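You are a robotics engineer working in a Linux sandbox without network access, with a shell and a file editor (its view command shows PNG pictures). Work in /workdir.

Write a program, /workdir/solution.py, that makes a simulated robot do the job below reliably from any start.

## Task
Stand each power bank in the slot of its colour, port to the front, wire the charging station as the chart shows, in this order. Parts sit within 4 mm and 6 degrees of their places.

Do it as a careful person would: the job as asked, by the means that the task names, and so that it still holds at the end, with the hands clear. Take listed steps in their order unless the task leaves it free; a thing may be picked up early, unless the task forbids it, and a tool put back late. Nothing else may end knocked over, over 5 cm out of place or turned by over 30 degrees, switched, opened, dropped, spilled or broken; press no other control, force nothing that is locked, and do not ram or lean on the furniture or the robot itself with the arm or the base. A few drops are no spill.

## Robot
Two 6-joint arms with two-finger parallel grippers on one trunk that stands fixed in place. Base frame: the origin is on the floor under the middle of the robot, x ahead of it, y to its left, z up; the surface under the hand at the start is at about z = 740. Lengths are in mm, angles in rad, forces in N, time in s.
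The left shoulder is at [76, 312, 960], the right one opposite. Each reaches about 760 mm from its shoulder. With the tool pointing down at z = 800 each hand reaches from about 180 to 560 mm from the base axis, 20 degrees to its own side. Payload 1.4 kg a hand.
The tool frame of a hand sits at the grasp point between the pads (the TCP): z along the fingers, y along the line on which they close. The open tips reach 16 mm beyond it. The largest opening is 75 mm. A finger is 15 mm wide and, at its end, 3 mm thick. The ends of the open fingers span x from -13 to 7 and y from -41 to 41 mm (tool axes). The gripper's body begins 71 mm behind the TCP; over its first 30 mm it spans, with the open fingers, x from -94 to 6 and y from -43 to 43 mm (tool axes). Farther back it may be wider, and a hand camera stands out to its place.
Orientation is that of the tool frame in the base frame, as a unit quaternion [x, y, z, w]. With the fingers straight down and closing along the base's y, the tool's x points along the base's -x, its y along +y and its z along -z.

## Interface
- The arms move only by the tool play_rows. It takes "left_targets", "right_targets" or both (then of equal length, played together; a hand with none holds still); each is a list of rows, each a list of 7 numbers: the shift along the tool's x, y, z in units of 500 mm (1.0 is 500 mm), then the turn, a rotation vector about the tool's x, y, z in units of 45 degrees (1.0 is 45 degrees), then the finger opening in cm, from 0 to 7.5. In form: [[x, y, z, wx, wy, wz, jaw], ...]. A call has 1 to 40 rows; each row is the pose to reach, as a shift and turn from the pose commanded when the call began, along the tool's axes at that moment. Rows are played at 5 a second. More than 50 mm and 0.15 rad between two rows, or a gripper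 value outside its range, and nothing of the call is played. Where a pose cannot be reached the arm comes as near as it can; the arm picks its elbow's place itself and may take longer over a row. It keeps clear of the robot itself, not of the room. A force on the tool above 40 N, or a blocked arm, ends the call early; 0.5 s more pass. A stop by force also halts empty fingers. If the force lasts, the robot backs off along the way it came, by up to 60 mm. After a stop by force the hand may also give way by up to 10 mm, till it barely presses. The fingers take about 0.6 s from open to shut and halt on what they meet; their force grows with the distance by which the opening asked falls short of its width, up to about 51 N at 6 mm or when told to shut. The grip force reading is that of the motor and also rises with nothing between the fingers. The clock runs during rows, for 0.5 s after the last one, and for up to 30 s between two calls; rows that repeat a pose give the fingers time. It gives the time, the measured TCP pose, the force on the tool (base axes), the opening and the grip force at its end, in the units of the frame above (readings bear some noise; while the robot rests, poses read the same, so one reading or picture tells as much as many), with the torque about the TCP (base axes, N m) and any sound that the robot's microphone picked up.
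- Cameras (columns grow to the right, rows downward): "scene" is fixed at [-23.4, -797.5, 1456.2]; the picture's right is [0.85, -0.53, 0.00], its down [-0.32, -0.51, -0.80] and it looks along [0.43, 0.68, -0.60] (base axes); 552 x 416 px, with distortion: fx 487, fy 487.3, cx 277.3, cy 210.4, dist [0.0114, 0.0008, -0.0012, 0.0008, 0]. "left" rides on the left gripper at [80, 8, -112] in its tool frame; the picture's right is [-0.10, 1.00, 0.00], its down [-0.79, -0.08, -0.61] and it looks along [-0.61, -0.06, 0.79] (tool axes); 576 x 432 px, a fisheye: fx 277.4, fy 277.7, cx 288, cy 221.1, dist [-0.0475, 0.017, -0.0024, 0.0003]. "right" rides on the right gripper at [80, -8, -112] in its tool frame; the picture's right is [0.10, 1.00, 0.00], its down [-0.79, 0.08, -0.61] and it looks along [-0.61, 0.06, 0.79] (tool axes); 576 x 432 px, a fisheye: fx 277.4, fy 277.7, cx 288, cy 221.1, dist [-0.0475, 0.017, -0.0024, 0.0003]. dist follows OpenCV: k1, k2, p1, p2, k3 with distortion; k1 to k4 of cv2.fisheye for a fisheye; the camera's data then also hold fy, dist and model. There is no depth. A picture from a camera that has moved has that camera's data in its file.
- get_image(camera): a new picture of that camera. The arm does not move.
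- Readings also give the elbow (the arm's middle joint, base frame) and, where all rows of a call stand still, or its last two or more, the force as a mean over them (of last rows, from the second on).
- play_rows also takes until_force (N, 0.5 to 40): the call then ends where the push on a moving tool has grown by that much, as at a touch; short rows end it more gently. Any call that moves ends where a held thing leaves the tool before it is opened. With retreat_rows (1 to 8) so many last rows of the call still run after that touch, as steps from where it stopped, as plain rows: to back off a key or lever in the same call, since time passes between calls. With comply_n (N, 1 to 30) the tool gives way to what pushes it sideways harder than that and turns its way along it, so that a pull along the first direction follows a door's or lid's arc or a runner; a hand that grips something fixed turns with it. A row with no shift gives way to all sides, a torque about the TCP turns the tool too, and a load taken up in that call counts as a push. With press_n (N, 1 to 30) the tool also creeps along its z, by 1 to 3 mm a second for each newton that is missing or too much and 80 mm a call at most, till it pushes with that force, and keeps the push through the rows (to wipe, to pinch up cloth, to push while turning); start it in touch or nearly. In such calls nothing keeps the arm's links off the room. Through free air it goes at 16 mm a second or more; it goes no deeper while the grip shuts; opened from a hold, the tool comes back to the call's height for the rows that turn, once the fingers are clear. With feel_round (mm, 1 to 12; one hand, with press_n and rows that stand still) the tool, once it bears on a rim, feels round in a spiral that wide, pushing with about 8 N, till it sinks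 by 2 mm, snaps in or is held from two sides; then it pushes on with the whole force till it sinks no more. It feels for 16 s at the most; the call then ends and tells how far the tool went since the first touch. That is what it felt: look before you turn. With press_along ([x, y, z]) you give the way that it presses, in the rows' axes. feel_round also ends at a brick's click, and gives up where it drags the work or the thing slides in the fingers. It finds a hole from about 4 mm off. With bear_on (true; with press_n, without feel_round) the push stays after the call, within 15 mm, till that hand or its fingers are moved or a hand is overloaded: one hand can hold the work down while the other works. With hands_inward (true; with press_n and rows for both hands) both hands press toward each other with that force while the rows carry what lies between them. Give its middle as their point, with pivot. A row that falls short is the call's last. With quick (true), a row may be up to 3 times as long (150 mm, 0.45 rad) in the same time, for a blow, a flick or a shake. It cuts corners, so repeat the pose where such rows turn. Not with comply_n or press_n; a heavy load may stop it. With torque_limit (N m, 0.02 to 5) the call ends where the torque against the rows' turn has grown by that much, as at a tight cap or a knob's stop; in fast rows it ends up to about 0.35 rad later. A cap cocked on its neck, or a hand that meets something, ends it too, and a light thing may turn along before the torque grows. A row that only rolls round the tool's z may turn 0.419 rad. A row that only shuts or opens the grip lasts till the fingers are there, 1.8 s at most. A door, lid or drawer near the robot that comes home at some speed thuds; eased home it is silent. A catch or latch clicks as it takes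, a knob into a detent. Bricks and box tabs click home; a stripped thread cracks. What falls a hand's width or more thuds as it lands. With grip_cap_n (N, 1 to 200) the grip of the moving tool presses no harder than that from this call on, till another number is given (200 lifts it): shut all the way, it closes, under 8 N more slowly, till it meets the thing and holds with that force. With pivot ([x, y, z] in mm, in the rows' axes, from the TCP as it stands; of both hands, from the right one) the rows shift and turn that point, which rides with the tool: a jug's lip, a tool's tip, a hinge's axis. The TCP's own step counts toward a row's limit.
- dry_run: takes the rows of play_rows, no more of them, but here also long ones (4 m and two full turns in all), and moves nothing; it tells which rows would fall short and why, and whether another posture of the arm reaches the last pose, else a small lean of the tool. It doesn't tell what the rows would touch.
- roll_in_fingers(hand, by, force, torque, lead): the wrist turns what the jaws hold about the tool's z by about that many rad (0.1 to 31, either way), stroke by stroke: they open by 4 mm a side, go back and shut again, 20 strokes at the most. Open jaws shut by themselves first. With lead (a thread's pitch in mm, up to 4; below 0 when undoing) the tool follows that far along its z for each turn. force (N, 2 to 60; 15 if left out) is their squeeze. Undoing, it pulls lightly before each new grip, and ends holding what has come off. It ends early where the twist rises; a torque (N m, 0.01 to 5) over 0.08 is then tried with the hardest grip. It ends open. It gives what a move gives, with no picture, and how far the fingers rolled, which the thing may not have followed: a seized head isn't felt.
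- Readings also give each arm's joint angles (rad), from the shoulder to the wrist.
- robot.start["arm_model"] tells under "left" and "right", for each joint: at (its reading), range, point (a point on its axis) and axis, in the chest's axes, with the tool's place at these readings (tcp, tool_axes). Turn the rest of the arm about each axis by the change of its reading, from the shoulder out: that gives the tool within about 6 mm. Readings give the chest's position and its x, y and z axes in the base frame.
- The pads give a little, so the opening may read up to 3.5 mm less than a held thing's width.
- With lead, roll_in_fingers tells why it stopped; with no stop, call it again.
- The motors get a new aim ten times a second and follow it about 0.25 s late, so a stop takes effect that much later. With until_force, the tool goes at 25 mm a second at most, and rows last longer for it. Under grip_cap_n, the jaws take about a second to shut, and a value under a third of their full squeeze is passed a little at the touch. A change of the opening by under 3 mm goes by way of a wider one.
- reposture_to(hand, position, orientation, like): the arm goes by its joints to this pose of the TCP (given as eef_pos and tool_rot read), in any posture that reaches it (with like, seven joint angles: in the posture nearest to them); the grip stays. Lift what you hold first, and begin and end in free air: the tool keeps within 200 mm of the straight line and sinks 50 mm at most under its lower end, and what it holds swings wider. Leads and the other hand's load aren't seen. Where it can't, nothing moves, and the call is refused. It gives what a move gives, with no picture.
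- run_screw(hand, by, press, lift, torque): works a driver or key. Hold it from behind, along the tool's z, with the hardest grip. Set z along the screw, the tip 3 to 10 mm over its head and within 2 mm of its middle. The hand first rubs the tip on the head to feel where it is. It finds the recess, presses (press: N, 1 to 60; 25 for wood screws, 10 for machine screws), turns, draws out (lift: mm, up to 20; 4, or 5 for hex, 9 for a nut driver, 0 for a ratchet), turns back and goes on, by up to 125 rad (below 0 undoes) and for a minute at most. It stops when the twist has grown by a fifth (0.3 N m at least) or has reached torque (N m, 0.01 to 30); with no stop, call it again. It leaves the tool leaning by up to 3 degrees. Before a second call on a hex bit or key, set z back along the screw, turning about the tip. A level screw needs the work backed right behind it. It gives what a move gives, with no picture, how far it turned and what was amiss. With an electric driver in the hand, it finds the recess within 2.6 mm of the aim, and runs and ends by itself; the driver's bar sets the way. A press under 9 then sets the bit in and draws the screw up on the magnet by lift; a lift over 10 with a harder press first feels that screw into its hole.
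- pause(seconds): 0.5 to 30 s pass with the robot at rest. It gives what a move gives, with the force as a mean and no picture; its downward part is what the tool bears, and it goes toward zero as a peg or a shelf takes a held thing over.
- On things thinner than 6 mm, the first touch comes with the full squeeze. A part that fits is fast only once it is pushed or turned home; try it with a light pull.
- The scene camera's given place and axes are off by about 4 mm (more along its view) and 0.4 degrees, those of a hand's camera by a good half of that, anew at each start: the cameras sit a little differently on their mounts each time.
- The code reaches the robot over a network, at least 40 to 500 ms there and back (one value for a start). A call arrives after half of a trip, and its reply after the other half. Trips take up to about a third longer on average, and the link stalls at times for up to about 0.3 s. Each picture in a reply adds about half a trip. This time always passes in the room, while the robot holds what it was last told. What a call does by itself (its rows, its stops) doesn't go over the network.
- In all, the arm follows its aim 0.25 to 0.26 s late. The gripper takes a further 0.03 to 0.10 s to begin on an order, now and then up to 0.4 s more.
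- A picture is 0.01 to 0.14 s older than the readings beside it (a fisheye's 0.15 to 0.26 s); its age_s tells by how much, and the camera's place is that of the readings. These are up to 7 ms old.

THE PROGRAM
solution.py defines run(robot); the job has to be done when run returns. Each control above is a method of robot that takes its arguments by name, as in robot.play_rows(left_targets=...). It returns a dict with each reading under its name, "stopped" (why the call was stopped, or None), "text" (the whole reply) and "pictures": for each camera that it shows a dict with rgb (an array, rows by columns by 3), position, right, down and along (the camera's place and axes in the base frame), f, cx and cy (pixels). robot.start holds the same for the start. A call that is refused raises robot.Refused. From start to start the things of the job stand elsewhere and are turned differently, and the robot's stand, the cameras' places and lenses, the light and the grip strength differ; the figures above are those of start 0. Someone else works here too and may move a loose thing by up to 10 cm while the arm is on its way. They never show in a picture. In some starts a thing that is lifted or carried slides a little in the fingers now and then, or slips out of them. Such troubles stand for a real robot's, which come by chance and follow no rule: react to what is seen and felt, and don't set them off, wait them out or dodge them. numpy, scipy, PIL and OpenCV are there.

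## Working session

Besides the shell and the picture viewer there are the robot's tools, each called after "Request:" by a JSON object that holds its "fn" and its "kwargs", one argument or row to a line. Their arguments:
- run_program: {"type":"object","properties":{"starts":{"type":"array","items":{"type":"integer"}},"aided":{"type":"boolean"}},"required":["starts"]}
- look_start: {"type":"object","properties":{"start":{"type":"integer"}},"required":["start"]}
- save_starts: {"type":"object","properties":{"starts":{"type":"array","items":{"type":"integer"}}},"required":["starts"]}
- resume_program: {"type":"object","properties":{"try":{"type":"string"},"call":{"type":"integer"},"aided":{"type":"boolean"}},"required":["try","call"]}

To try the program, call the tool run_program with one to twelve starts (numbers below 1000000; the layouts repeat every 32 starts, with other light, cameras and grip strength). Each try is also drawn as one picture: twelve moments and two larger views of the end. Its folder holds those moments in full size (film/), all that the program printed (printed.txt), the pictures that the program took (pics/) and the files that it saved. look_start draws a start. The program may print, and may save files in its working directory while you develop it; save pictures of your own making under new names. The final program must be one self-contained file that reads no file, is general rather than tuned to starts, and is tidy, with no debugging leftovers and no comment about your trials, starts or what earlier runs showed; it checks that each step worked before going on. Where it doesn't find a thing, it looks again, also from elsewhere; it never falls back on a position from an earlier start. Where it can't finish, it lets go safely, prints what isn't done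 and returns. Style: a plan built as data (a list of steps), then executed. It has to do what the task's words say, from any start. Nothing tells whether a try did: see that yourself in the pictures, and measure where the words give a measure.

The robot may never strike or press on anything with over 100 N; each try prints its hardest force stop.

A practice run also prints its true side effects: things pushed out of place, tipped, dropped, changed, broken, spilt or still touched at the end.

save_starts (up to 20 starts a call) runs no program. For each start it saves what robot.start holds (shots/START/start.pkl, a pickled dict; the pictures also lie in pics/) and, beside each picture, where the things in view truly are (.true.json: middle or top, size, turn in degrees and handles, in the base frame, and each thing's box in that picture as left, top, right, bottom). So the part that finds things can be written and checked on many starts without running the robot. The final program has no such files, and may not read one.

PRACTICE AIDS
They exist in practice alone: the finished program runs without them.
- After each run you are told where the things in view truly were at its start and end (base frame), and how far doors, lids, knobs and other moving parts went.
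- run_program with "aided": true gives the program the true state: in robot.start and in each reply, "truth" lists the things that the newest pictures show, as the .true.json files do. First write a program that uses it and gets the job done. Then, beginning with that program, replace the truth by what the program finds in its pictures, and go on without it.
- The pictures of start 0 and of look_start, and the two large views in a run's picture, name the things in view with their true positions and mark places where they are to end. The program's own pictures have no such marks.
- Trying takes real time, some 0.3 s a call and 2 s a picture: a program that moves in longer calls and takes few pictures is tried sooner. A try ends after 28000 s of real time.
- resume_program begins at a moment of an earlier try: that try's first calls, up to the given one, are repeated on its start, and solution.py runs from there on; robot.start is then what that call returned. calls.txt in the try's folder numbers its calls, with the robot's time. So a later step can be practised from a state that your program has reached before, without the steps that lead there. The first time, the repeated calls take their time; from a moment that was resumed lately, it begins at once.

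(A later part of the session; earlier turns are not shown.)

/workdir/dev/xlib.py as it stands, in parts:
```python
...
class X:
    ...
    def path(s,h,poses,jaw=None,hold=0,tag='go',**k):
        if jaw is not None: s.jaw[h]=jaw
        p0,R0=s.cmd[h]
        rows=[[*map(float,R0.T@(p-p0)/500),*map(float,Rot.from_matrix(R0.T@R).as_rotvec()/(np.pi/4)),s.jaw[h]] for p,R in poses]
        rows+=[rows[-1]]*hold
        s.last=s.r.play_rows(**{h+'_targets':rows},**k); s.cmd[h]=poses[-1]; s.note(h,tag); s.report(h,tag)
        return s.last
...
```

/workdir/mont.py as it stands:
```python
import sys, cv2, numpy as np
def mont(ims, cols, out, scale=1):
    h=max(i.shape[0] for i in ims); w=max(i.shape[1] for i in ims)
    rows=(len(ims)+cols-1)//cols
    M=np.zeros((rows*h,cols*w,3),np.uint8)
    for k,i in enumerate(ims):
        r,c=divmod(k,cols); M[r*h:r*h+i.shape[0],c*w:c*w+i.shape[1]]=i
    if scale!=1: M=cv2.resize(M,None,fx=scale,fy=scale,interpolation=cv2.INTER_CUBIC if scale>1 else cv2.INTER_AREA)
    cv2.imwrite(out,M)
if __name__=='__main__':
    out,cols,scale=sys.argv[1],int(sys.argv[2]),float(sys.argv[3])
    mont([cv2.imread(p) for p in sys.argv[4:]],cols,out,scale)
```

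Request:
{"fn": "run_program", "kwargs": {
  "starts": [1124,1127,1139,1143,1140,1141,1142,1144,1145,1146,1147,1148]
}}

```text
start 1124: the program ran to its end; ended at 735 s after 331 calls; force stops 0; side effects: none; picture: runs/031_start1124/film.png
truly, at the start (base frame, mm): power bank middle [533.0, 354.0, 768.0], turned -89.0 degrees; power bank middle [588.0, 465.0, 768.0], turned -95.0 degrees; power bank middle [420.0, 195.0, 768.0], turned -103.0 degrees; red lead middle [425.0, 353.0, 742.0]; large plug middle [359.0, 279.0, 744.0], turned 150.0 degrees; small plug middle [394.0, 260.0, 744.0], turned 150.0 degrees; green lead middle [421.0, -416.0, 743.0]; large plug middle [391.0, -321.0, 745.0], turned 28.0 degrees; small plug middle [354.0, -344.0, 744.0], turned 33.0 degrees; blue lead middle [697.0, 298.0, 742.0]; large plug middle [650.0, 210.0, 744.0], turned 163.0 degrees; small plug middle [689.0, 200.0, 744.0], turned 163.0 degrees; yellow lead middle [433.0, -357.0, 742.0]; large plug middle [458.0, -261.0, 744.0], turned 3.0 degrees; small plug middle [416.0, -259.0, 744.0], turned -4.0 degrees; black lead middle [659.0, -444.0, 742.0]
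truly, at the end (base frame, mm): power bank middle [561.0, 208.0, 774.0], turned -89.0 degrees; power bank middle [560.0, 160.0, 774.0], turned -89.0 degrees; power bank middle [561.0, 111.0, 774.0], turned -90.0 degrees; red lead middle [411.0, 119.0, 756.0]; large plug middle [497.0, 36.0, 772.0], turned -90.0 degrees; small plug middle [496.0, 207.0, 773.0], turned -89.0 degrees; green lead middle [413.0, 80.0, 754.0]; large plug middle [497.0, -2.0, 772.0], turned -90.0 degrees; small plug middle [496.0, 159.0, 774.0], turned 91.0 degrees; blue lead middle [408.0, 32.0, 755.0]; large plug middle [497.0, -40.0, 772.0], turned -90.0 degrees; small plug middle [496.0, 111.0, 773.0], turned -90.0 degrees; yellow lead middle [465.0, -153.0, 753.0]; large plug middle [497.0, -78.0, 772.0], turned -90.0 degrees; small plug middle [496.0, -205.0, 772.0], turned -90.0 degrees; black lead middle [414.0, -204.0, 753.0]
Trouble: stopped in row 7 (left hand): the held thing left the tool; the commanded pose is now the measured one.

start 1127: the program ran to its end; ended at 699 s after 281 calls; force stops 0; side effects: none; picture: runs/031_start1127/film.png
truly, at the start (base frame, mm): power bank middle [560.0, 295.0, 768.0], turned -88.0 degrees; power bank middle [539.0, 386.0, 768.0], turned 12.0 degrees; power bank middle [554.0, 209.0, 768.0], turned -105.0 degrees; red lead middle [481.0, 221.0, 742.0]; large plug middle [442.0, 131.0, 744.0], turned 165.0 degrees; small plug middle [481.0, 121.0, 744.0], turned 165.0 degrees; green lead middle [398.0, -420.0, 742.0]; large plug middle [453.0, -338.0, 744.0], turned -23.0 degrees; small plug middle [416.0, -324.0, 744.0], turned -23.0 degrees; blue lead middle [724.0, 307.0, 742.0]; large plug middle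 [716.0, 207.0, 744.0], turned -173.0 degrees; yellow lead middle [569.0, -575.0, 742.0]; large plug middle [557.0, -476.0, 744.0], turned 19.0 degrees; small plug middle [519.0, -490.0, 744.0], turned 18.0 degrees; black lead middle [579.0, -491.0, 742.0]; round plug middle [572.0, -414.0, 745.0], turned -17.0 degrees
truly, at the end (base frame, mm): power bank middle [560.0, 158.0, 774.0], turned -90.0 degrees; power bank middle [561.0, 111.0, 774.0], turned -90.0 degrees; power bank middle [561.0, 62.0, 774.0], turned -89.0 degrees; red lead middle [411.0, 69.0, 757.0]; large plug middle [497.0, -14.0, 772.0], turned -90.0 degrees; small plug middle [496.0, 158.0, 774.0], turned -89.0 degrees; green lead middle [410.0, 32.0, 757.0]; large plug middle [497.0, -52.0, 772.0], turned -90.0 degrees; small plug middle [497.0, 111.0, 774.0], turned -90.0 degrees; blue lead middle [408.0, -18.0, 755.0]; large plug middle [497.0, -90.0, 772.0], turned -90.0 degrees; small plug middle [496.0, 62.0, 774.0], turned -89.0 degrees; yellow lead middle [465.0, -200.0, 753.0]; large plug middle [497.0, -128.0, 772.0], turned -89.0 degrees; small plug middle [496.0, -255.0, 772.0], turned -90.0 degrees; black lead middle [423.0, -269.0, 752.0]
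Trouble: the left arm fell short.

start 1139: the program ran to its end; ended at 845 s after 317 calls; force stops 0; side effects: none; picture: runs/031_start1139/film.png
truly, at the start (base frame, mm): power bank middle [539.0, 336.0, 768.0], turned -84.0 degrees; power bank middle [569.0, 462.0, 768.0], turned 15.0 degrees; power bank middle [550.0, 279.0, 768.0], turned -87.0 degrees; red lead middle [358.0, 352.0, 742.0]; large plug middle [375.0, 254.0, 744.0], turned -158.0 degrees; small plug middle [411.0, 270.0, 744.0], turned -158.0 degrees; green lead middle [441.0, -475.0, 743.0]; large plug middle [392.0, -388.0, 745.0], turned 43.0 degrees; small plug middle [361.0, -417.0, 744.0], turned 38.0 degrees; blue lead middle [654.0, 339.0, 742.0]; large plug middle [662.0, 240.0, 744.0], turned -163.0 degrees; small plug middle [700.0, 252.0, 744.0], turned -163.0 degrees; yellow lead middle [450.0, -408.0, 742.0]; large plug middle [494.0, -320.0, 744.0], turned -13.0 degrees; small plug middle [455.0, -309.0, 744.0], turned -15.0 degrees; black lead middle [697.0, -496.0, 742.0]
truly, at the end (base frame, mm): power bank middle [561.0, 208.0, 774.0], turned -89.0 degrees; power bank middle [561.0, 159.0, 774.0], turned -90.0 degrees; power bank middle [561.0, 112.0, 774.0], turned -90.0 degrees; red lead middle [411.0, 119.0, 756.0]; large plug middle [497.0, 36.0, 772.0], turned -90.0 degrees; small plug middle [496.0, 206.0, 774.0], turned -89.0 degrees; green lead middle [449.0, 74.0, 764.0]; large plug middle [497.0, -2.0, 772.0], turned 90.0 degrees; small plug middle [496.0, 158.0, 774.0], turned 92.0 degrees; blue lead middle [409.0, 32.0, 755.0]; large plug middle [497.0, -40.0, 772.0], turned -90.0 degrees; small plug middle [497.0, 112.0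, 774.0], turned -90.0 degrees; yellow lead middle [417.0, -142.0, 756.0]; large plug middle [497.0, -78.0, 772.0], turned -90.0 degrees; small plug middle [496.0, -205.0, 772.0], turned -90.0 degrees; black lead middle [413.0, -205.0, 753.0]

start 1143: the program ran to its end; ended at 729 s after 322 calls; force stops 0; side effects: none; picture: runs/031_start1143/film.png
truly, at the start (base frame, mm): power bank middle [517.0, 297.0, 768.0], turned -78.0 degrees; power bank middle [491.0, 418.0, 768.0], turned 102.0 degrees; power bank middle [538.0, 210.0, 768.0], turned -98.0 degrees; red lead middle [303.0, 258.0, 742.0]; large plug middle [332.0, 163.0, 744.0], turned -152.0 degrees; small plug middle [367.0, 183.0, 744.0], turned -152.0 degrees; green lead middle [397.0, -547.0, 743.0]; large plug middle [462.0, -470.0, 745.0], turned -29.0 degrees; small plug middle [423.0, -452.0, 744.0], turned -27.0 degrees; blue lead middle [676.0, 350.0, 742.0]; large plug middle [635.0, 259.0, 744.0], turned 167.0 degrees; small plug middle [674.0, 251.0, 744.0], turned 167.0 degrees; yellow lead middle [470.0, -480.0, 742.0]; large plug middle [466.0, -381.0, 744.0], turned 14.0 degrees; small plug middle [428.0, -392.0, 744.0], turned 13.0 degrees; black lead middle [726.0, -454.0, 742.0]
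truly, at the end (base frame, mm): power bank middle [561.0, 158.0, 774.0], turned -89.0 degrees; power bank middle [560.0, 109.0, 774.0], turned -90.0 degrees; power bank middle [559.0, 61.0, 774.0], turned -90.0 degrees; red lead middle [411.0, 70.0, 757.0]; large plug middle [497.0, -14.0, 772.0], turned -90.0 degrees; small plug middle [496.0, 157.0, 774.0], turned -89.0 degrees; green lead middle [409.0, 29.0, 756.0]; large plug middle [497.0, -52.0, 772.0], turned -90.0 degrees; small plug middle [496.0, 109.0, 774.0], turned -90.0 degrees; blue lead middle [408.0, -17.0, 755.0]; large plug middle [497.0, -90.0, 772.0], turned -91.0 degrees; small plug middle [495.0, 61.0, 774.0], turned -90.0 degrees; yellow lead middle [465.0, -202.0, 753.0]; large plug middle [497.0, -128.0, 772.0], turned -90.0 degrees; small plug middle [496.0, -255.0, 772.0], turned -90.0 degrees; black lead middle [429.0, -264.0, 752.0]
Trouble: no way to get at the black round plug.
Trouble: no way to get at the black round plug.
Trouble: no way to get at the black round plug.

start 1140: the program ran to its end; ended at 757 s after 292 calls; force stops 0; side effects: none; picture: runs/031_start1140/film.png
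truly, at the start (base frame, mm): power bank middle [471.0, 500.0, 768.0], turned -74.0 degrees; power bank middle [515.0, 597.0, 768.0], turned -25.0 degrees; power bank middle [382.0, 336.0, 768.0], turned -88.0 degrees; red lead middle [312.0, 522.0, 742.0]; large plug middle [336.0, 425.0, 744.0], turned -154.0 degrees; small plug middle [372.0, 444.0, 744.0], turned -154.0 degrees; green lead middle [344.0, -366.0, 743.0]; large plug middle [383.0, -274.0, 744.0], turned -11.0 degrees; small plug middle [343.0, -267.0, 745.0], turned -12.0 degrees; blue lead middle [536.0, 520.0, 742.0]; large plug middle [523.0, 418.0, 744.0], turned -161.0 degrees; small plug middle [560.0, 432.0, 744.0], turned -161.0 degrees; yellow lead middle [337.0, -285.0, 742.0]; large plug middle [401.0, -209.0, 744.0], turned -28.0 degrees; small plug middle [366.0, -191.0, 744.0], turned -28.0 degrees; black lead middle [722.0, -302.0, 742.0]
truly, at the end (base frame, mm): power bank middle [511.0, 358.0, 774.0], turned -89.0 degrees; power bank middle [510.0, 310.0, 774.0], turned -89.0 degrees; power bank middle [511.0, 262.0, 774.0], turned -89.0 degrees; red lead middle [361.0, 269.0, 756.0]; large plug middle [447.0, 186.0, 772.0], turned -90.0 degrees; small plug middle [447.0, 357.0, 774.0], turned -89.0 degrees; green lead middle [359.0, 227.0, 757.0]; large plug middle [447.0, 148.0, 772.0], turned -90.0 degrees; small plug middle [446.0, 309.0, 774.0], turned -89.0 degrees; blue lead middle [360.0, 191.0, 754.0]; large plug middle [447.0, 110.0, 772.0], turned -90.0 degrees; small plug middle [447.0, 261.0, 773.0], turned -89.0 degrees; yellow lead middle [416.0, -3.0, 754.0]; large plug middle [447.0, 72.0, 773.0], turned -91.0 degrees; small plug middle [446.0, -55.0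, 772.0], turned -90.0 degrees; black lead middle [364.0, -56.0, 753.0]

start 1141: the program ran to its end; ended at 721 s after 315 calls; force stops 0; side effects: none; picture: runs/031_start1141/film.png
truly, at the start (base frame, mm): power bank middle [483.0, 490.0, 768.0], turned -89.0 degrees; power bank middle [454.0, 573.0, 768.0], turned 119.0 degrees; power bank middle [479.0, 426.0, 768.0], turned -112.0 degrees; red lead middle [273.0, 392.0, 742.0]; large plug middle [261.0, 293.0, 744.0], turned -175.0 degrees; small plug middle [301.0, 298.0, 744.0], turned -175.0 degrees; green lead middle [414.0, -261.0, 742.0]; large plug middle [378.0, -169.0, 744.0], turned 33.0 degrees; small plug middle [345.0, -192.0, 744.0], turned 33.0 degrees; blue lead middle [673.0, 502.0, 742.0]; large plug middle [654.0, 404.0, 744.0], turned -179.0 degrees; small plug middle [694.0, 405.0, 744.0], turned -179.0 degrees; yellow lead middle [519.0, -349.0, 742.0]; large plug middle [498.0, -252.0, 744.0], turned 24.0 degrees; small plug middle [461.0, -269.0, 744.0], turned 24.0 degrees; black lead middle [645.0, -316.0, 742.0]
truly, at the end (base frame, mm): power bank middle [511.0, 357.0, 774.0], turned -90.0 degrees; power bank middle [511.0, 310.0, 774.0], turned -89.0 degrees; power bank middle [510.0, 261.0, 774.0], turned -90.0 degrees; red lead middle [361.0, 269.0, 756.0]; large plug middle [447.0, 186.0, 772.0], turned -90.0 degrees; green lead middle [360.0, 233.0, 756.0]; large plug middle [447.0, 148.0, 772.0], turned -90.0 degrees; small plug middle [447.0, 309.0, 774.0], turned -89.0 degrees; blue lead middle [359.0, 181.0, 755.0]; large plug middle [447.0, 110.0, 772.0], turned -90.0 degrees; small plug middle [446.0, 261.0, 773.0], turned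 -89.0 degrees; yellow lead middle [416.0, -5.0, 753.0]; large plug middle [447.0, 72.0, 772.0], turned -90.0 degrees; small plug middle [446.0, -55.0, 772.0], turned -90.0 degrees; black lead middle [364.0, -55.0, 754.0]; round plug middle [447.0, -152.0, 772.0], turned -90.0 degrees

start 1142: the program ran to its end; ended at 677 s after 290 calls; force stops 0; side effects: none; picture: runs/031_start1142/film.png
truly, at the start (base frame, mm): power bank middle [495.0, 287.0, 768.0], turned -90.0 degrees; power bank middle [517.0, 397.0, 768.0], turned 120.0 degrees; power bank middle [472.0, 225.0, 768.0], turned -101.0 degrees; red lead middle [357.0, 184.0, 742.0]; large plug middle [335.0, 87.0, 744.0], turned 179.0 degrees; small plug middle [375.0, 87.0, 744.0], turned 179.0 degrees; green lead middle [394.0, -438.0, 742.0]; large plug middle [392.0, -338.0, 744.0], turned 13.0 degrees; small plug middle [353.0, -348.0, 744.0], turned 13.0 degrees; blue lead middle [682.0, 325.0, 742.0]; large plug middle [662.0, 227.0, 744.0], turned 180.0 degrees; small plug middle [702.0, 228.0, 744.0], turned 180.0 degrees; yellow lead middle [443.0, -542.0, 742.0]; large plug middle [500.0, -461.0, 744.0], turned -23.0 degrees; small plug middle [463.0, -446.0, 744.0], turned -23.0 degrees; black lead middle [531.0, -553.0, 742.0]
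truly, at the end (base frame, mm): power bank middle [510.0, 158.0, 774.0], turned -89.0 degrees; power bank middle [510.0, 109.0, 774.0], turned -90.0 degrees; power bank middle [511.0, 62.0, 774.0], turned -89.0 degrees; red lead middle [361.0, 70.0, 757.0]; large plug middle [447.0, -14.0, 772.0], turned -90.0 degrees; small plug middle [446.0, 157.0, 774.0], turned -89.0 degrees; green lead middle [359.0, 30.0, 757.0]; large plug middle [447.0, -52.0, 772.0], turned -90.0 degrees; small plug middle [446.0, 109.0, 774.0], turned -89.0 degrees; blue lead middle [358.0, -18.0, 755.0]; large plug middle [447.0, -90.0, 772.0], turned -90.0 degrees; small plug middle [447.0, 61.0, 774.0], turned -89.0 degrees; yellow lead middle [415.0, -200.0, 753.0]; large plug middle [447.0, -128.0, 772.0], turned -90.0 degrees; small plug middle [446.0, -255.0, 772.0], turned -90.0 degrees; black lead middle [365.0, -255.0, 753.0]

start 1144: the program ran to its end; ended at 678 s after 304 calls; force stops 0; side effects: none; picture: runs/031_start1144/film.png
truly, at the start (base frame, mm): power bank middle [522.0, 335.0, 768.0], turned -90.0 degrees; power bank middle [522.0, 413.0, 768.0], turned -70.0 degrees; power bank middle [550.0, 271.0, 768.0], turned -58.0 degrees; red lead middle [293.0, 271.0, 742.0]; large plug middle [328.0, 178.0, 744.0], turned -148.0 degrees; small plug middle [361.0, 200.0, 744.0], turned -148.0 degrees; green lead middle [331.0, -413.0, 742.0]; large plug middle [371.0, -322.0, 744.0], turned -12.0 degrees; small plug middle [332.0, -315.0, 744.0], turned -12.0 degrees; blue lead middle [672.0, 386.0, 742.0]; large plug middle [681.0, 287.0, 744.0], turned -163.0 degrees; small plug middle [719.0, 300.0, 744.0], turned -163.0 degrees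; yellow lead middle [466.0, -487.0, 743.0]; large plug middle [459.0, -389.0, 744.0], turned 14.0 degrees; small plug middle [434.0, -395.0, 744.0], turned 8.0 degrees; black lead middle [516.0, -462.0, 742.0]
truly, at the end (base frame, mm): power bank middle [560.0, 208.0, 774.0], turned -90.0 degrees; power bank middle [561.0, 160.0, 774.0], turned -90.0 degrees; power bank middle [561.0, 112.0, 774.0], turned -90.0 degrees; red lead middle [411.0, 119.0, 757.0]; large plug middle [497.0, 36.0, 772.0], turned -90.0 degrees; small plug middle [496.0, 207.0, 774.0], turned -89.0 degrees; green lead middle [410.0, 81.0, 758.0]; large plug middle [497.0, -2.0, 772.0], turned -90.0 degrees; small plug middle [497.0, 160.0, 774.0], turned -89.0 degrees; blue lead middle [408.0, 33.0, 755.0]; large plug middle [497.0, -40.0, 772.0], turned -90.0 degrees; small plug middle [496.0, 112.0, 774.0], turned -90.0 degrees; yellow lead middle [465.0, -154.0, 753.0]; large plug middle [497.0, -78.0, 772.0], turned -90.0 degrees; small plug middle [496.0, -205.0, 772.0], turned -90.0 degrees; black lead middle [415.0, -205.0, 754.0]

start 1145: the program ran to its end; ended at 680 s after 295 calls; force stops 0; side effects: none; picture: runs/031_start1145/film.png
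truly, at the start (base frame, mm): power bank middle [561.0, 353.0, 768.0], turned -90.0 degrees; power bank middle [535.0, 426.0, 768.0], turned 45.0 degrees; power bank middle [519.0, 290.0, 768.0], turned -92.0 degrees; red lead middle [315.0, 276.0, 742.0]; large plug middle [348.0, 182.0, 744.0], turned -149.0 degrees; small plug middle [381.0, 204.0, 744.0], turned -149.0 degrees; green lead middle [429.0, -401.0, 742.0]; large plug middle [473.0, -312.0, 744.0], turned -15.0 degrees; small plug middle [434.0, -303.0, 744.0], turned -15.0 degrees; blue lead middle [640.0, 327.0, 742.0]; large plug middle [650.0, 225.0, 744.0], turned -155.0 degrees; small plug middle [686.0, 243.0, 744.0], turned -155.0 degrees; yellow lead middle [551.0, -470.0, 742.0]; large plug middle [566.0, -371.0, 744.0], turned 3.0 degrees; small plug middle [526.0, -375.0, 744.0], turned 3.0 degrees; black lead middle [685.0, -498.0, 742.0]
truly, at the end (base frame, mm): power bank middle [560.0, 208.0, 774.0], turned -89.0 degrees; power bank middle [561.0, 160.0, 774.0], turned -90.0 degrees; power bank middle [560.0, 111.0, 774.0], turned -90.0 degrees; red lead middle [411.0, 119.0, 757.0]; large plug middle [497.0, 36.0, 772.0], turned -90.0 degrees; small plug middle [496.0, 207.0, 774.0], turned -89.0 degrees; green lead middle [410.0, 81.0, 757.0]; large plug middle [497.0, -2.0, 772.0], turned -90.0 degrees; small plug middle [497.0, 160.0, 774.0], turned -89.0 degrees; blue lead middle [408.0, 36.0, 755.0]; large plug middle [497.0, -40.0, 772.0], turned -90.0 degrees; small plug middle [496.0, 111.0, 774.0], turned -90.0 degrees; yellow lead middle [465.0, -150.0, 753.0]; large plug middle [497.0, -78.0, 772.0], turned -90.0 degrees; small plug middle [496.0, -205.0, 772.0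], turned -90.0 degrees; black lead middle [414.0, -205.0, 753.0]

start 1146: the program ran to its end; ended at 1100 s after 423 calls; force stops 0; side effects: none; picture: runs/031_start1146/film.png
truly, at the start (base frame, mm): power bank middle [482.0, 347.0, 768.0], turned -85.0 degrees; power bank middle [502.0, 490.0, 768.0], turned -30.0 degrees; power bank middle [375.0, 174.0, 768.0], turned -62.0 degrees; red lead middle [399.0, 379.0, 742.0]; large plug middle [404.0, 283.0, 744.0], turned -174.0 degrees; small plug middle [444.0, 289.0, 744.0], turned -174.0 degrees; green lead middle [441.0, -471.0, 742.0]; large plug middle [403.0, -379.0, 744.0], turned 34.0 degrees; small plug middle [370.0, -402.0, 744.0], turned 34.0 degrees; blue lead middle [642.0, 367.0, 742.0]; large plug middle [587.0, 283.0, 744.0], turned 158.0 degrees; small plug middle [625.0, 270.0, 744.0], turned 158.0 degrees; yellow lead middle [364.0, -344.0, 745.0]; large plug middle [397.0, -263.0, 744.0], turned -8.0 degrees; small plug middle [357.0, -258.0, 744.0], turned -8.0 degrees; black lead middle [606.0, -458.0, 742.0]
truly, at the end (base frame, mm): power bank middle [510.0, 208.0, 774.0], turned -89.0 degrees; power bank middle [511.0, 160.0, 774.0], turned -90.0 degrees; power bank middle [511.0, 112.0, 774.0], turned -90.0 degrees; red lead middle [362.0, 114.0, 756.0]; large plug middle [447.0, 36.0, 772.0], turned -90.0 degrees; small plug middle [446.0, 207.0, 774.0], turned -89.0 degrees; green lead middle [359.0, 76.0, 762.0]; large plug middle [447.0, -2.0, 772.0], turned -90.0 degrees; small plug middle [446.0, 160.0, 774.0], turned -90.0 degrees; blue lead middle [362.0, 32.0, 761.0]; large plug middle [447.0, -40.0, 772.0], turned -90.0 degrees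; small plug middle [446.0, 112.0, 774.0], turned 90.0 degrees; yellow lead middle [401.0, -177.0, 756.0]; large plug middle [447.0, -78.0, 772.0], turned -90.0 degrees; small plug middle [445.0, -205.0, 774.0], turned -90.0 degrees; black lead middle [364.0, -205.0, 755.0]
Trouble: the green small plug has slid in the fingers.

start 1147: the program ran to its end; ended at 709 s after 282 calls; force stops 0; side effects: none; picture: runs/031_start1147/film.png
truly, at the start (base frame, mm): power bank middle [477.0, 449.0, 768.0], turned -78.0 degrees; power bank middle [436.0, 541.0, 768.0], turned -29.0 degrees; power bank middle [383.0, 321.0, 768.0], turned -88.0 degrees; red lead middle [350.0, 492.0, 742.0]; large plug middle [318.0, 398.0, 744.0], turned 173.0 degrees; small plug middle [358.0, 394.0, 744.0], turned 173.0 degrees; green lead middle [432.0, -273.0, 743.0]; large plug middle [450.0, -173.0, 744.0], turned 11.0 degrees; small plug middle [411.0, -182.0, 744.0], turned 12.0 degrees; blue lead middle [655.0, 492.0, 742.0]; large plug middle [598.0, 411.0, 744.0], turned 156.0 degrees; small plug middle [635.0, 396.0, 744.0], turned 156.0 degrees; yellow lead middle [427.0, -403.0, 742.0]; large plug middle [500.0, -334.0, 744.0], turned -35.0 degrees; small plug middle [467.0, -312.0, 744.0], turned -35.0 degrees; black lead middle [670.0, -379.0, 742.0]
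truly, at the end (base frame, mm): power bank middle [511.0, 308.0, 774.0], turned -89.0 degrees; power bank middle [511.0, 260.0, 774.0], turned -90.0 degrees; power bank middle [511.0, 212.0, 774.0], turned -89.0 degrees; red lead middle [361.0, 220.0, 757.0]; large plug middle [447.0, 136.0, 772.0], turned -90.0 degrees; small plug middle [446.0, 307.0, 774.0], turned -89.0 degrees; green lead middle [359.0, 186.0, 757.0]; large plug middle [447.0, 98.0, 772.0], turned -90.0 degrees; small plug middle [446.0, 260.0, 774.0], turned -90.0 degrees; blue lead middle [359.0, 130.0, 755.0]; large plug middle [447.0, 60.0, 772.0], turned -91.0 degrees; small plug middle [447.0, 211.0, 774.0], turned -89.0 degrees; yellow lead middle [416.0, -57.0, 753.0]; large plug middle [447.0, 22.0, 772.0], turned -90.0 degrees; small plug middle [446.0, -105.0, 772.0], turned -90.0 degrees; black lead middle [364.0, -104.0, 753.0]

start 1148: the program ran to its end; ended at 730 s after 313 calls; force stops 0; side effects: none; picture: runs/031_start1148/film.png
truly, at the start (base frame, mm): power bank middle [500.0, 386.0, 768.0], turned 90.0 degrees; power bank middle [515.0, 440.0, 768.0], turned -110.0 degrees; power bank middle [469.0, 327.0, 768.0], turned -93.0 degrees; red lead middle [313.0, 327.0, 742.0]; large plug middle [290.0, 231.0, 744.0], turned 178.0 degrees; small plug middle [330.0, 231.0, 744.0], turned 178.0 degrees; green lead middle [382.0, -442.0, 742.0]; large plug middle [405.0, -346.0, 744.0], turned -2.0 degrees; small plug middle [365.0, -346.0, 744.0], turned -2.0 degrees; blue lead middle [762.0, 313.0, 742.0]; large plug middle [700.0, 234.0, 744.0], turned 153.0 degrees; small plug middle [736.0, 217.0, 744.0], turned 153.0 degrees;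 yellow lead middle [450.0, -470.0, 742.0]; large plug middle [488.0, -378.0, 744.0], turned -11.0 degrees; small plug middle [449.0, -372.0, 744.0], turned -11.0 degrees; black lead middle [635.0, -465.0, 742.0]
truly, at the end (base frame, mm): power bank middle [511.0, 258.0, 774.0], turned -89.0 degrees; power bank middle [510.0, 210.0, 774.0], turned -90.0 degrees; power bank middle [510.0, 162.0, 774.0], turned -90.0 degrees; red lead middle [361.0, 169.0, 756.0]; large plug middle [447.0, 86.0, 772.0], turned -90.0 degrees; small plug middle [447.0, 257.0, 774.0], turned -89.0 degrees; green lead middle [359.0, 130.0, 757.0]; large plug middle [447.0, 48.0, 772.0], turned -90.0 degrees; small plug middle [446.0, 209.0, 774.0], turned -89.0 degrees; blue lead middle [359.0, 84.0, 755.0]; large plug middle [447.0, 10.0, 772.0], turned -90.0 degrees; small plug middle [446.0, 162.0, 773.0], turned -89.0 degrees; yellow lead middle [415.0, -102.0, 753.0]; large plug middle [447.0, -28.0, 772.0], turned -90.0 degrees; small plug middle [446.0, -155.0, 772.0], turned -90.0 degrees; black lead middle [364.0, -155.0, 753.0]
```

```bash
cd /workdir && mkdir -p v/src031 && cp src/* v/src031/ && cp solution.py v/solution031.py && ls runs/031_start1124 runs/031_start1124/film && for d in runs/031_*; do echo $d; cat $d/printed.txt; done
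```

```text
runs/031_start1124:
calls.txt
film
film.png
pics
printed.txt
solution.py

runs/031_start1124/film:
00_0s.png
01_31s.png
02_75s.png
03_101s.png
04_127s.png
05_159s.png
06_230s.png
07_289s.png
08_366s.png
09_456s.png
10_633s.png
11_735s.png
runs/031_start1124
Trouble: stopped in row 7 (left hand): the held thing left the tool; the commanded pose is now the measured one.
runs/031_start1127
Trouble: the left arm fell short.
runs/031_start1139
runs/031_start1140
runs/031_start1141
runs/031_start1142
runs/031_start1143
Trouble: no way to get at the black round plug.
Trouble: no way to get at the black round plug.
Trouble: no way to get at the black round plug.
runs/031_start1144
runs/031_start1145
runs/031_start1146
Trouble: the green small plug has slid in the fingers.
runs/031_start1147
runs/031_start1148
```

View /workdir/runs/031_start1146/film.png

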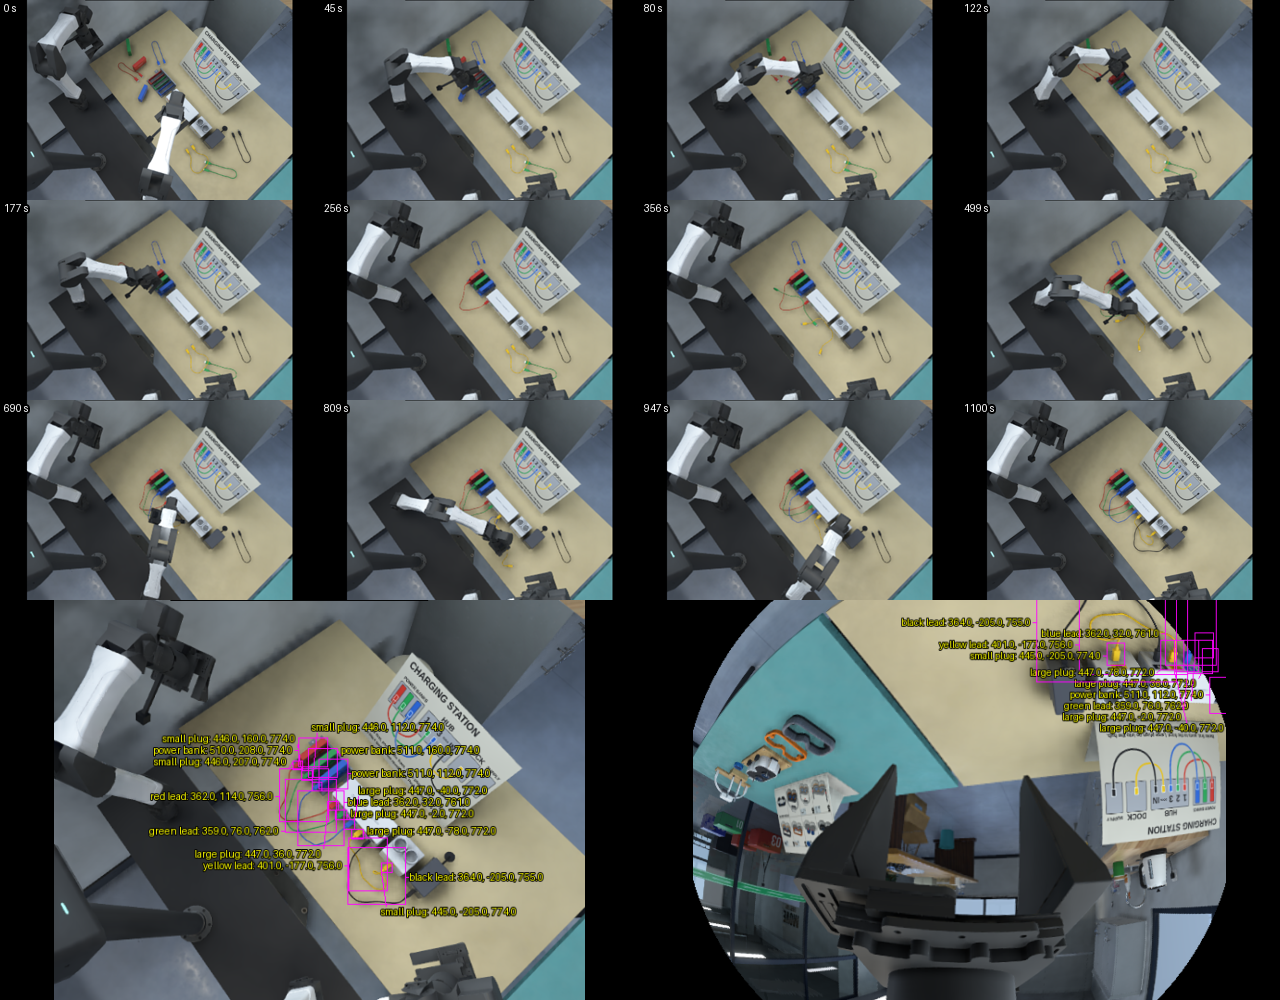

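```bash
cd /workdir && ls runs/031_start1146/pics | tail -30; tail -75 runs/031_start1146/calls.txt | cut -c1-220; cat dev/pv.py
```

```text
423_right.json
423_right.png
425_right.json
425_right.png
432_right.json
432_right.png
434_right.json
434_right.png
443_right.json
443_right.png
445_right.json
445_right.png
450_right.json
450_right.png
452_right.json
452_right.png
464_left.json
464_left.png
466_left.json
466_left.png
468_left.json
468_left.png
470_left.json
470_left.png
472_left.json
472_left.png
475_right.json
475_right.png
477_right.json
477_right.png
349 907.0 s play_rows
350 911.4 s play_rows
351 911.8 s get_image
352 917.6 s play_rows
353 917.9 s get_image
354 921.6 s play_rows
355 923.1 s play_rows
356 925.2 s play_rows
357 928.9 s play_rows
358 929.3 s get_image
359 932.6 s play_rows
360 933.0 s get_image
361 936.0 s play_rows
362 939.7 s play_rows
363 942.9 s play_rows
364 946.8 s play_rows
365 948.0 s play_rows
366 949.4 s play_rows
367 951.5 s play_rows
368 956.6 s play_rows
369 956.9 s get_image
370 962.4 s play_rows
371 962.8 s get_image
372 966.4 s play_rows
373 967.9 s play_rows
374 970.1 s play_rows
375 979.2 s play_rows
376 986.1 s play_rows
377 990.5 s play_rows
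378 990.8 s get_image
379 994.9 s play_rows
380 995.2 s get_image
381 998.2 s play_rows
382 1001.7 s play_rows
383 1005.5 s play_rows
384 1006.8 s play_rows
385 1008.2 s play_rows
386 1010.3 s play_rows
387 1014.6 s play_rows
388 1014.9 s get_image
389 1020.4 s play_rows
390 1020.7 s get_image
391 1024.4 s play_rows
392 1025.8 s play_rows
393 1027.8 s play_rows
394 1032.7 s play_rows
395 1033.0 s get_image
396 1036.8 s play_rows
397 1037.2 s get_image
398 1040.3 s play_rows
399 1043.9 s play_rows
400 1046.6 s play_rows
401 1047.7 s reposture_to
402 1048.8 s reposture_to
403 1050.0 s play_rows
404 1051.4 s play_rows
405 1053.5 s play_rows
406 1057.4 s play_rows
407 1062.7 s play_rows
408 1063.0 s get_image
409 1066.4 s play_rows
410 1066.7 s get_image
411 1070.2 s play_rows
412 1070.5 s get_image
413 1074.3 s play_rows
414 1074.7 s get_image
415 1077.7 s play_rows
416 1078.0 s get_image
417 1083.7 s play_rows
418 1088.4 s play_rows
419 1088.7 s get_image
420 1092.5 s play_rows
421 1092.9 s get_image
422 1095.1 s play_rows
423 1100.2 s play_rows
# pv.py RUNDIR-prefix out cols zoom x0 y0 x1 y1 n n n...   (n = picture index in rec.pkl by call number)
import sys,glob,pickle,cv2,numpy as np
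sys.path.insert(0,'/workdir')
from mont import mont
def rdir(a):
    a=str(a).split('_'); return glob.glob(f'/workdir/runs/{int(a[0]):03d}_start'+(a[1] if len(a)>1 else '*'))[0]
def recs(a):
    f=open(rdir(a)+'/rec.pkl','rb'); out=[]
    while True:
        try: out.append(pickle.load(f))
        except Exception: return out
def dec(r):
    if isinstance(r,dict) and r.get('pictures'):
        r=dict(r); r['pictures']={c:{**p,'rgb':cv2.imdecode(p['rgb'],1)} for c,p in r['pictures'].items()}
    return r
if __name__=='__main__':
    R=recs(sys.argv[1]); cols=int(sys.argv[2]); k=float(sys.argv[3]); x0,y0,x1,y1=map(int,sys.argv[4].split(',')) if ',' in sys.argv[4] else (0,0,576,432); ims=[]
    idx=[]
    for a in sys.argv[5:]:
        if '-' in a: lo,hi=map(int,a.split('-')); idx+=[i for i in range(lo,min(hi+1,len(R))) if R[i][0]=='get_image']
        else: idx.append(int(a))
    for i in idx:
        for c,p in dec(R[i][2])['pictures'].items():
            im=p['rgb'][...,::-1]; im=im[y0:y1,x0:x1]; im=cv2.resize(im if c=='scene' else im[::-1,::-1],None,fx=k,fy=k,interpolation=cv2.INTER_CUBIC if k>=1 else cv2.INTER_AREA)
            cv2.putText(im,f'{i} {c[0]}',(2,15),0,.5,(0,255,255)); ims.append(im)
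    mont(ims,cols,'/workdir/v/a.png')
```

```bash
cd /workdir && cat > dev/ends.py <<'EOF'
# ends.py RUN which(-1,-2..) : montage of late pictures of every start of a run
import sys,glob,cv2,numpy as np,os
run=int(sys.argv[1]); which=[int(a) for a in sys.argv[2].split(',')]
ims=[]
for d in sorted(glob.glob(f'/workdir/runs/{run:03d}_start*')):
    if len(sys.argv)>3 and d[-4:] not in sys.argv[3:]: continue
    fs=sorted(glob.glob(d+'/pics/*.png'),key=lambda f:int(os.path.basename(f).split('_')[0]))
    for w in which:
        im=cv2.imread(fs[w])[::-1,::-1][70:290,138:438]
        k=1.5 if len(sys.argv)<=3 else 2.4
        im=cv2.resize(im,None,fx=k,fy=k,interpolation=cv2.INTER_CUBIC)
        cv2.putText(im,d[-4:]+' '+os.path.basename(fs[w])[:-4],(2,15),0,.5,(0,255,255)); ims.append(im)
cols=4 if len(sys.argv)<=3 else 2
while len(ims)%cols: ims.append(np.zeros_like(ims[0]))
cv2.imwrite('/workdir/v/a.png',np.vstack([np.hstack(ims[i:i+cols]) for i in range(0,len(ims),cols)]))
EOF
python3 dev/ends.py 31 -2,-1 1146 1142
```

```text
(no output)
```

View /workdir/v/a.png

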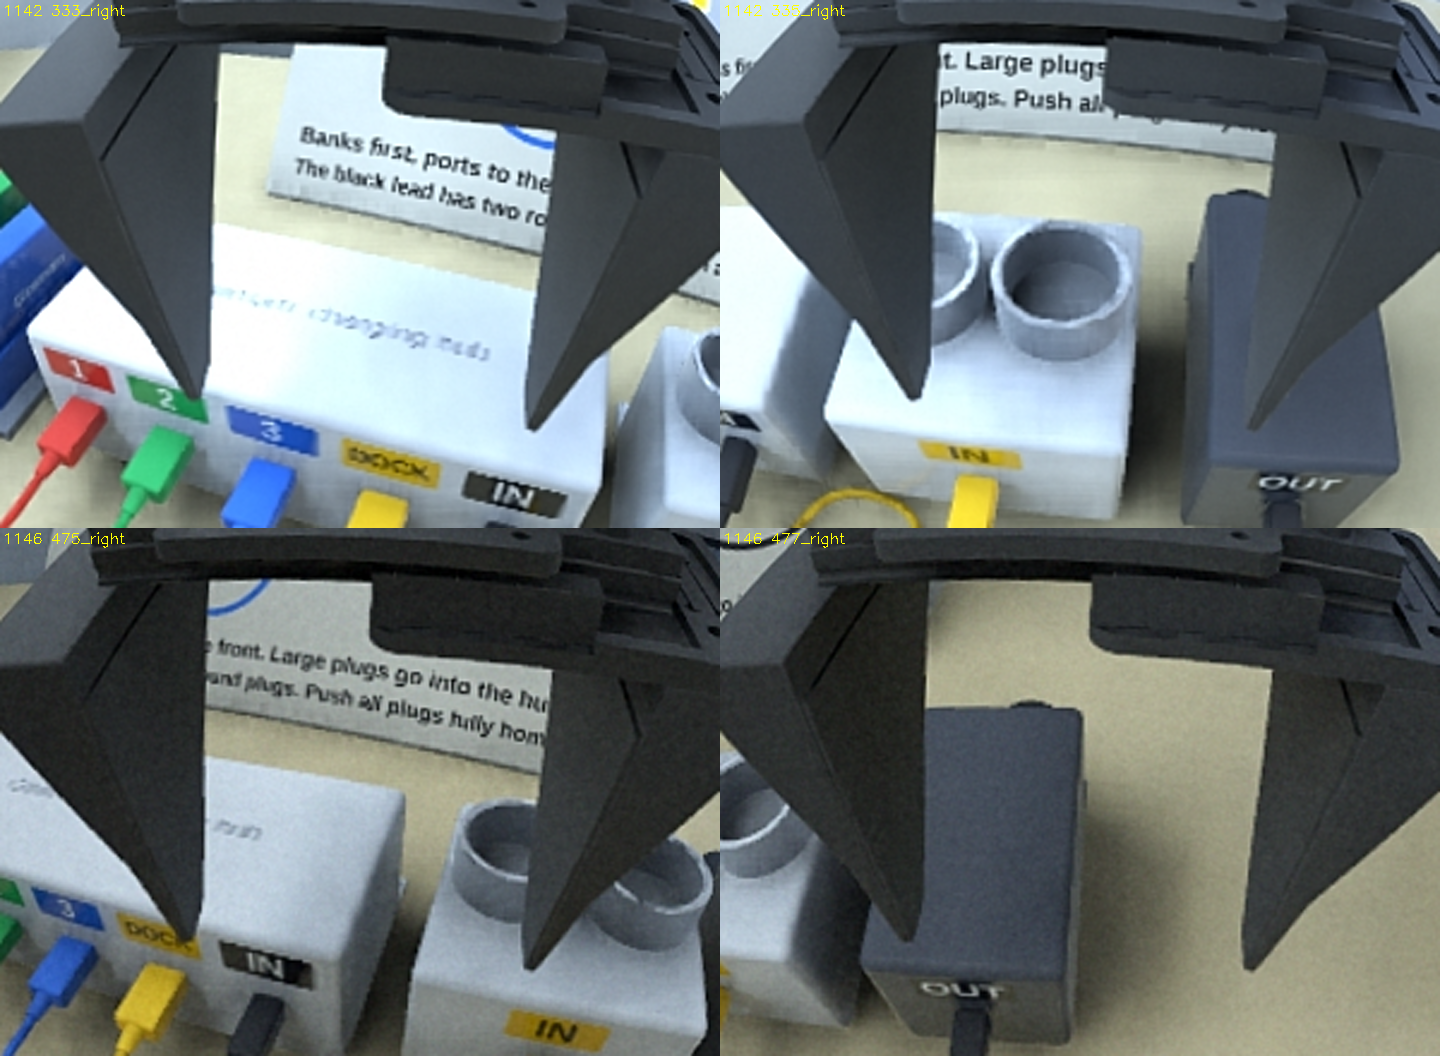

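```bash
cd /workdir && sed -i 's/\[70:290,138:438\]/[190:410,138:478]/' dev/ends.py && sed -i 's/k=1.5 if len(sys.argv)<=3 else 2.4/k=1.2 if len(sys.argv)<=3 else 2.2/' dev/ends.py && python3 dev/ends.py 31 -2,-1 1146 1142
```

```text
(no output)
```

View /workdir/v/a.png

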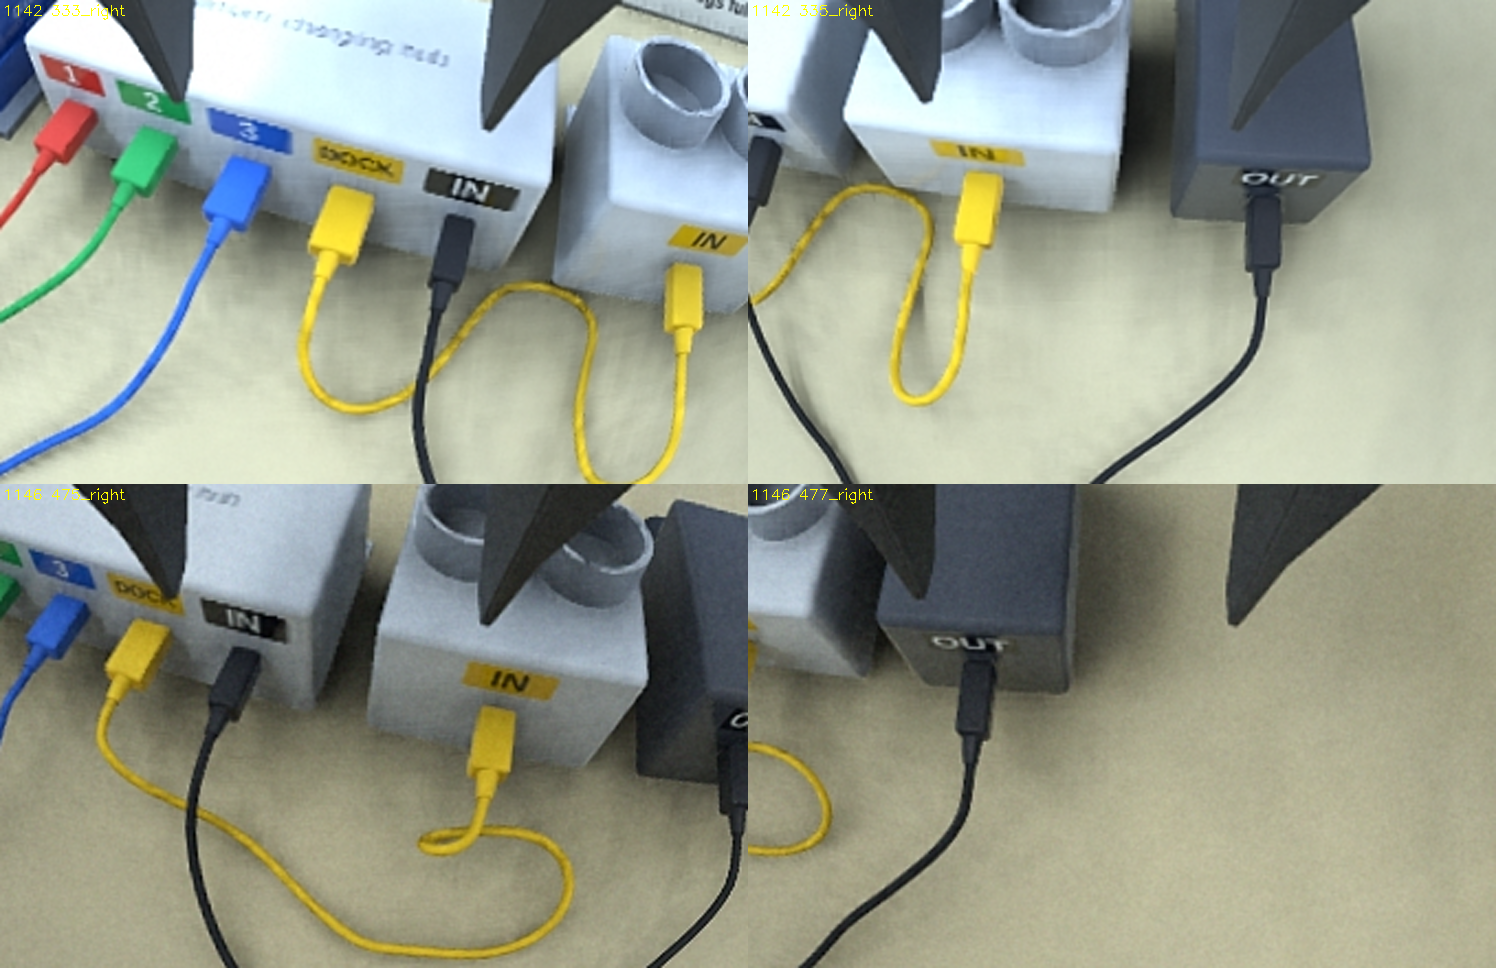

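```bash
cd /workdir && python3 dev/ends.py 31 -2,-1
```

```text
(no output)
```

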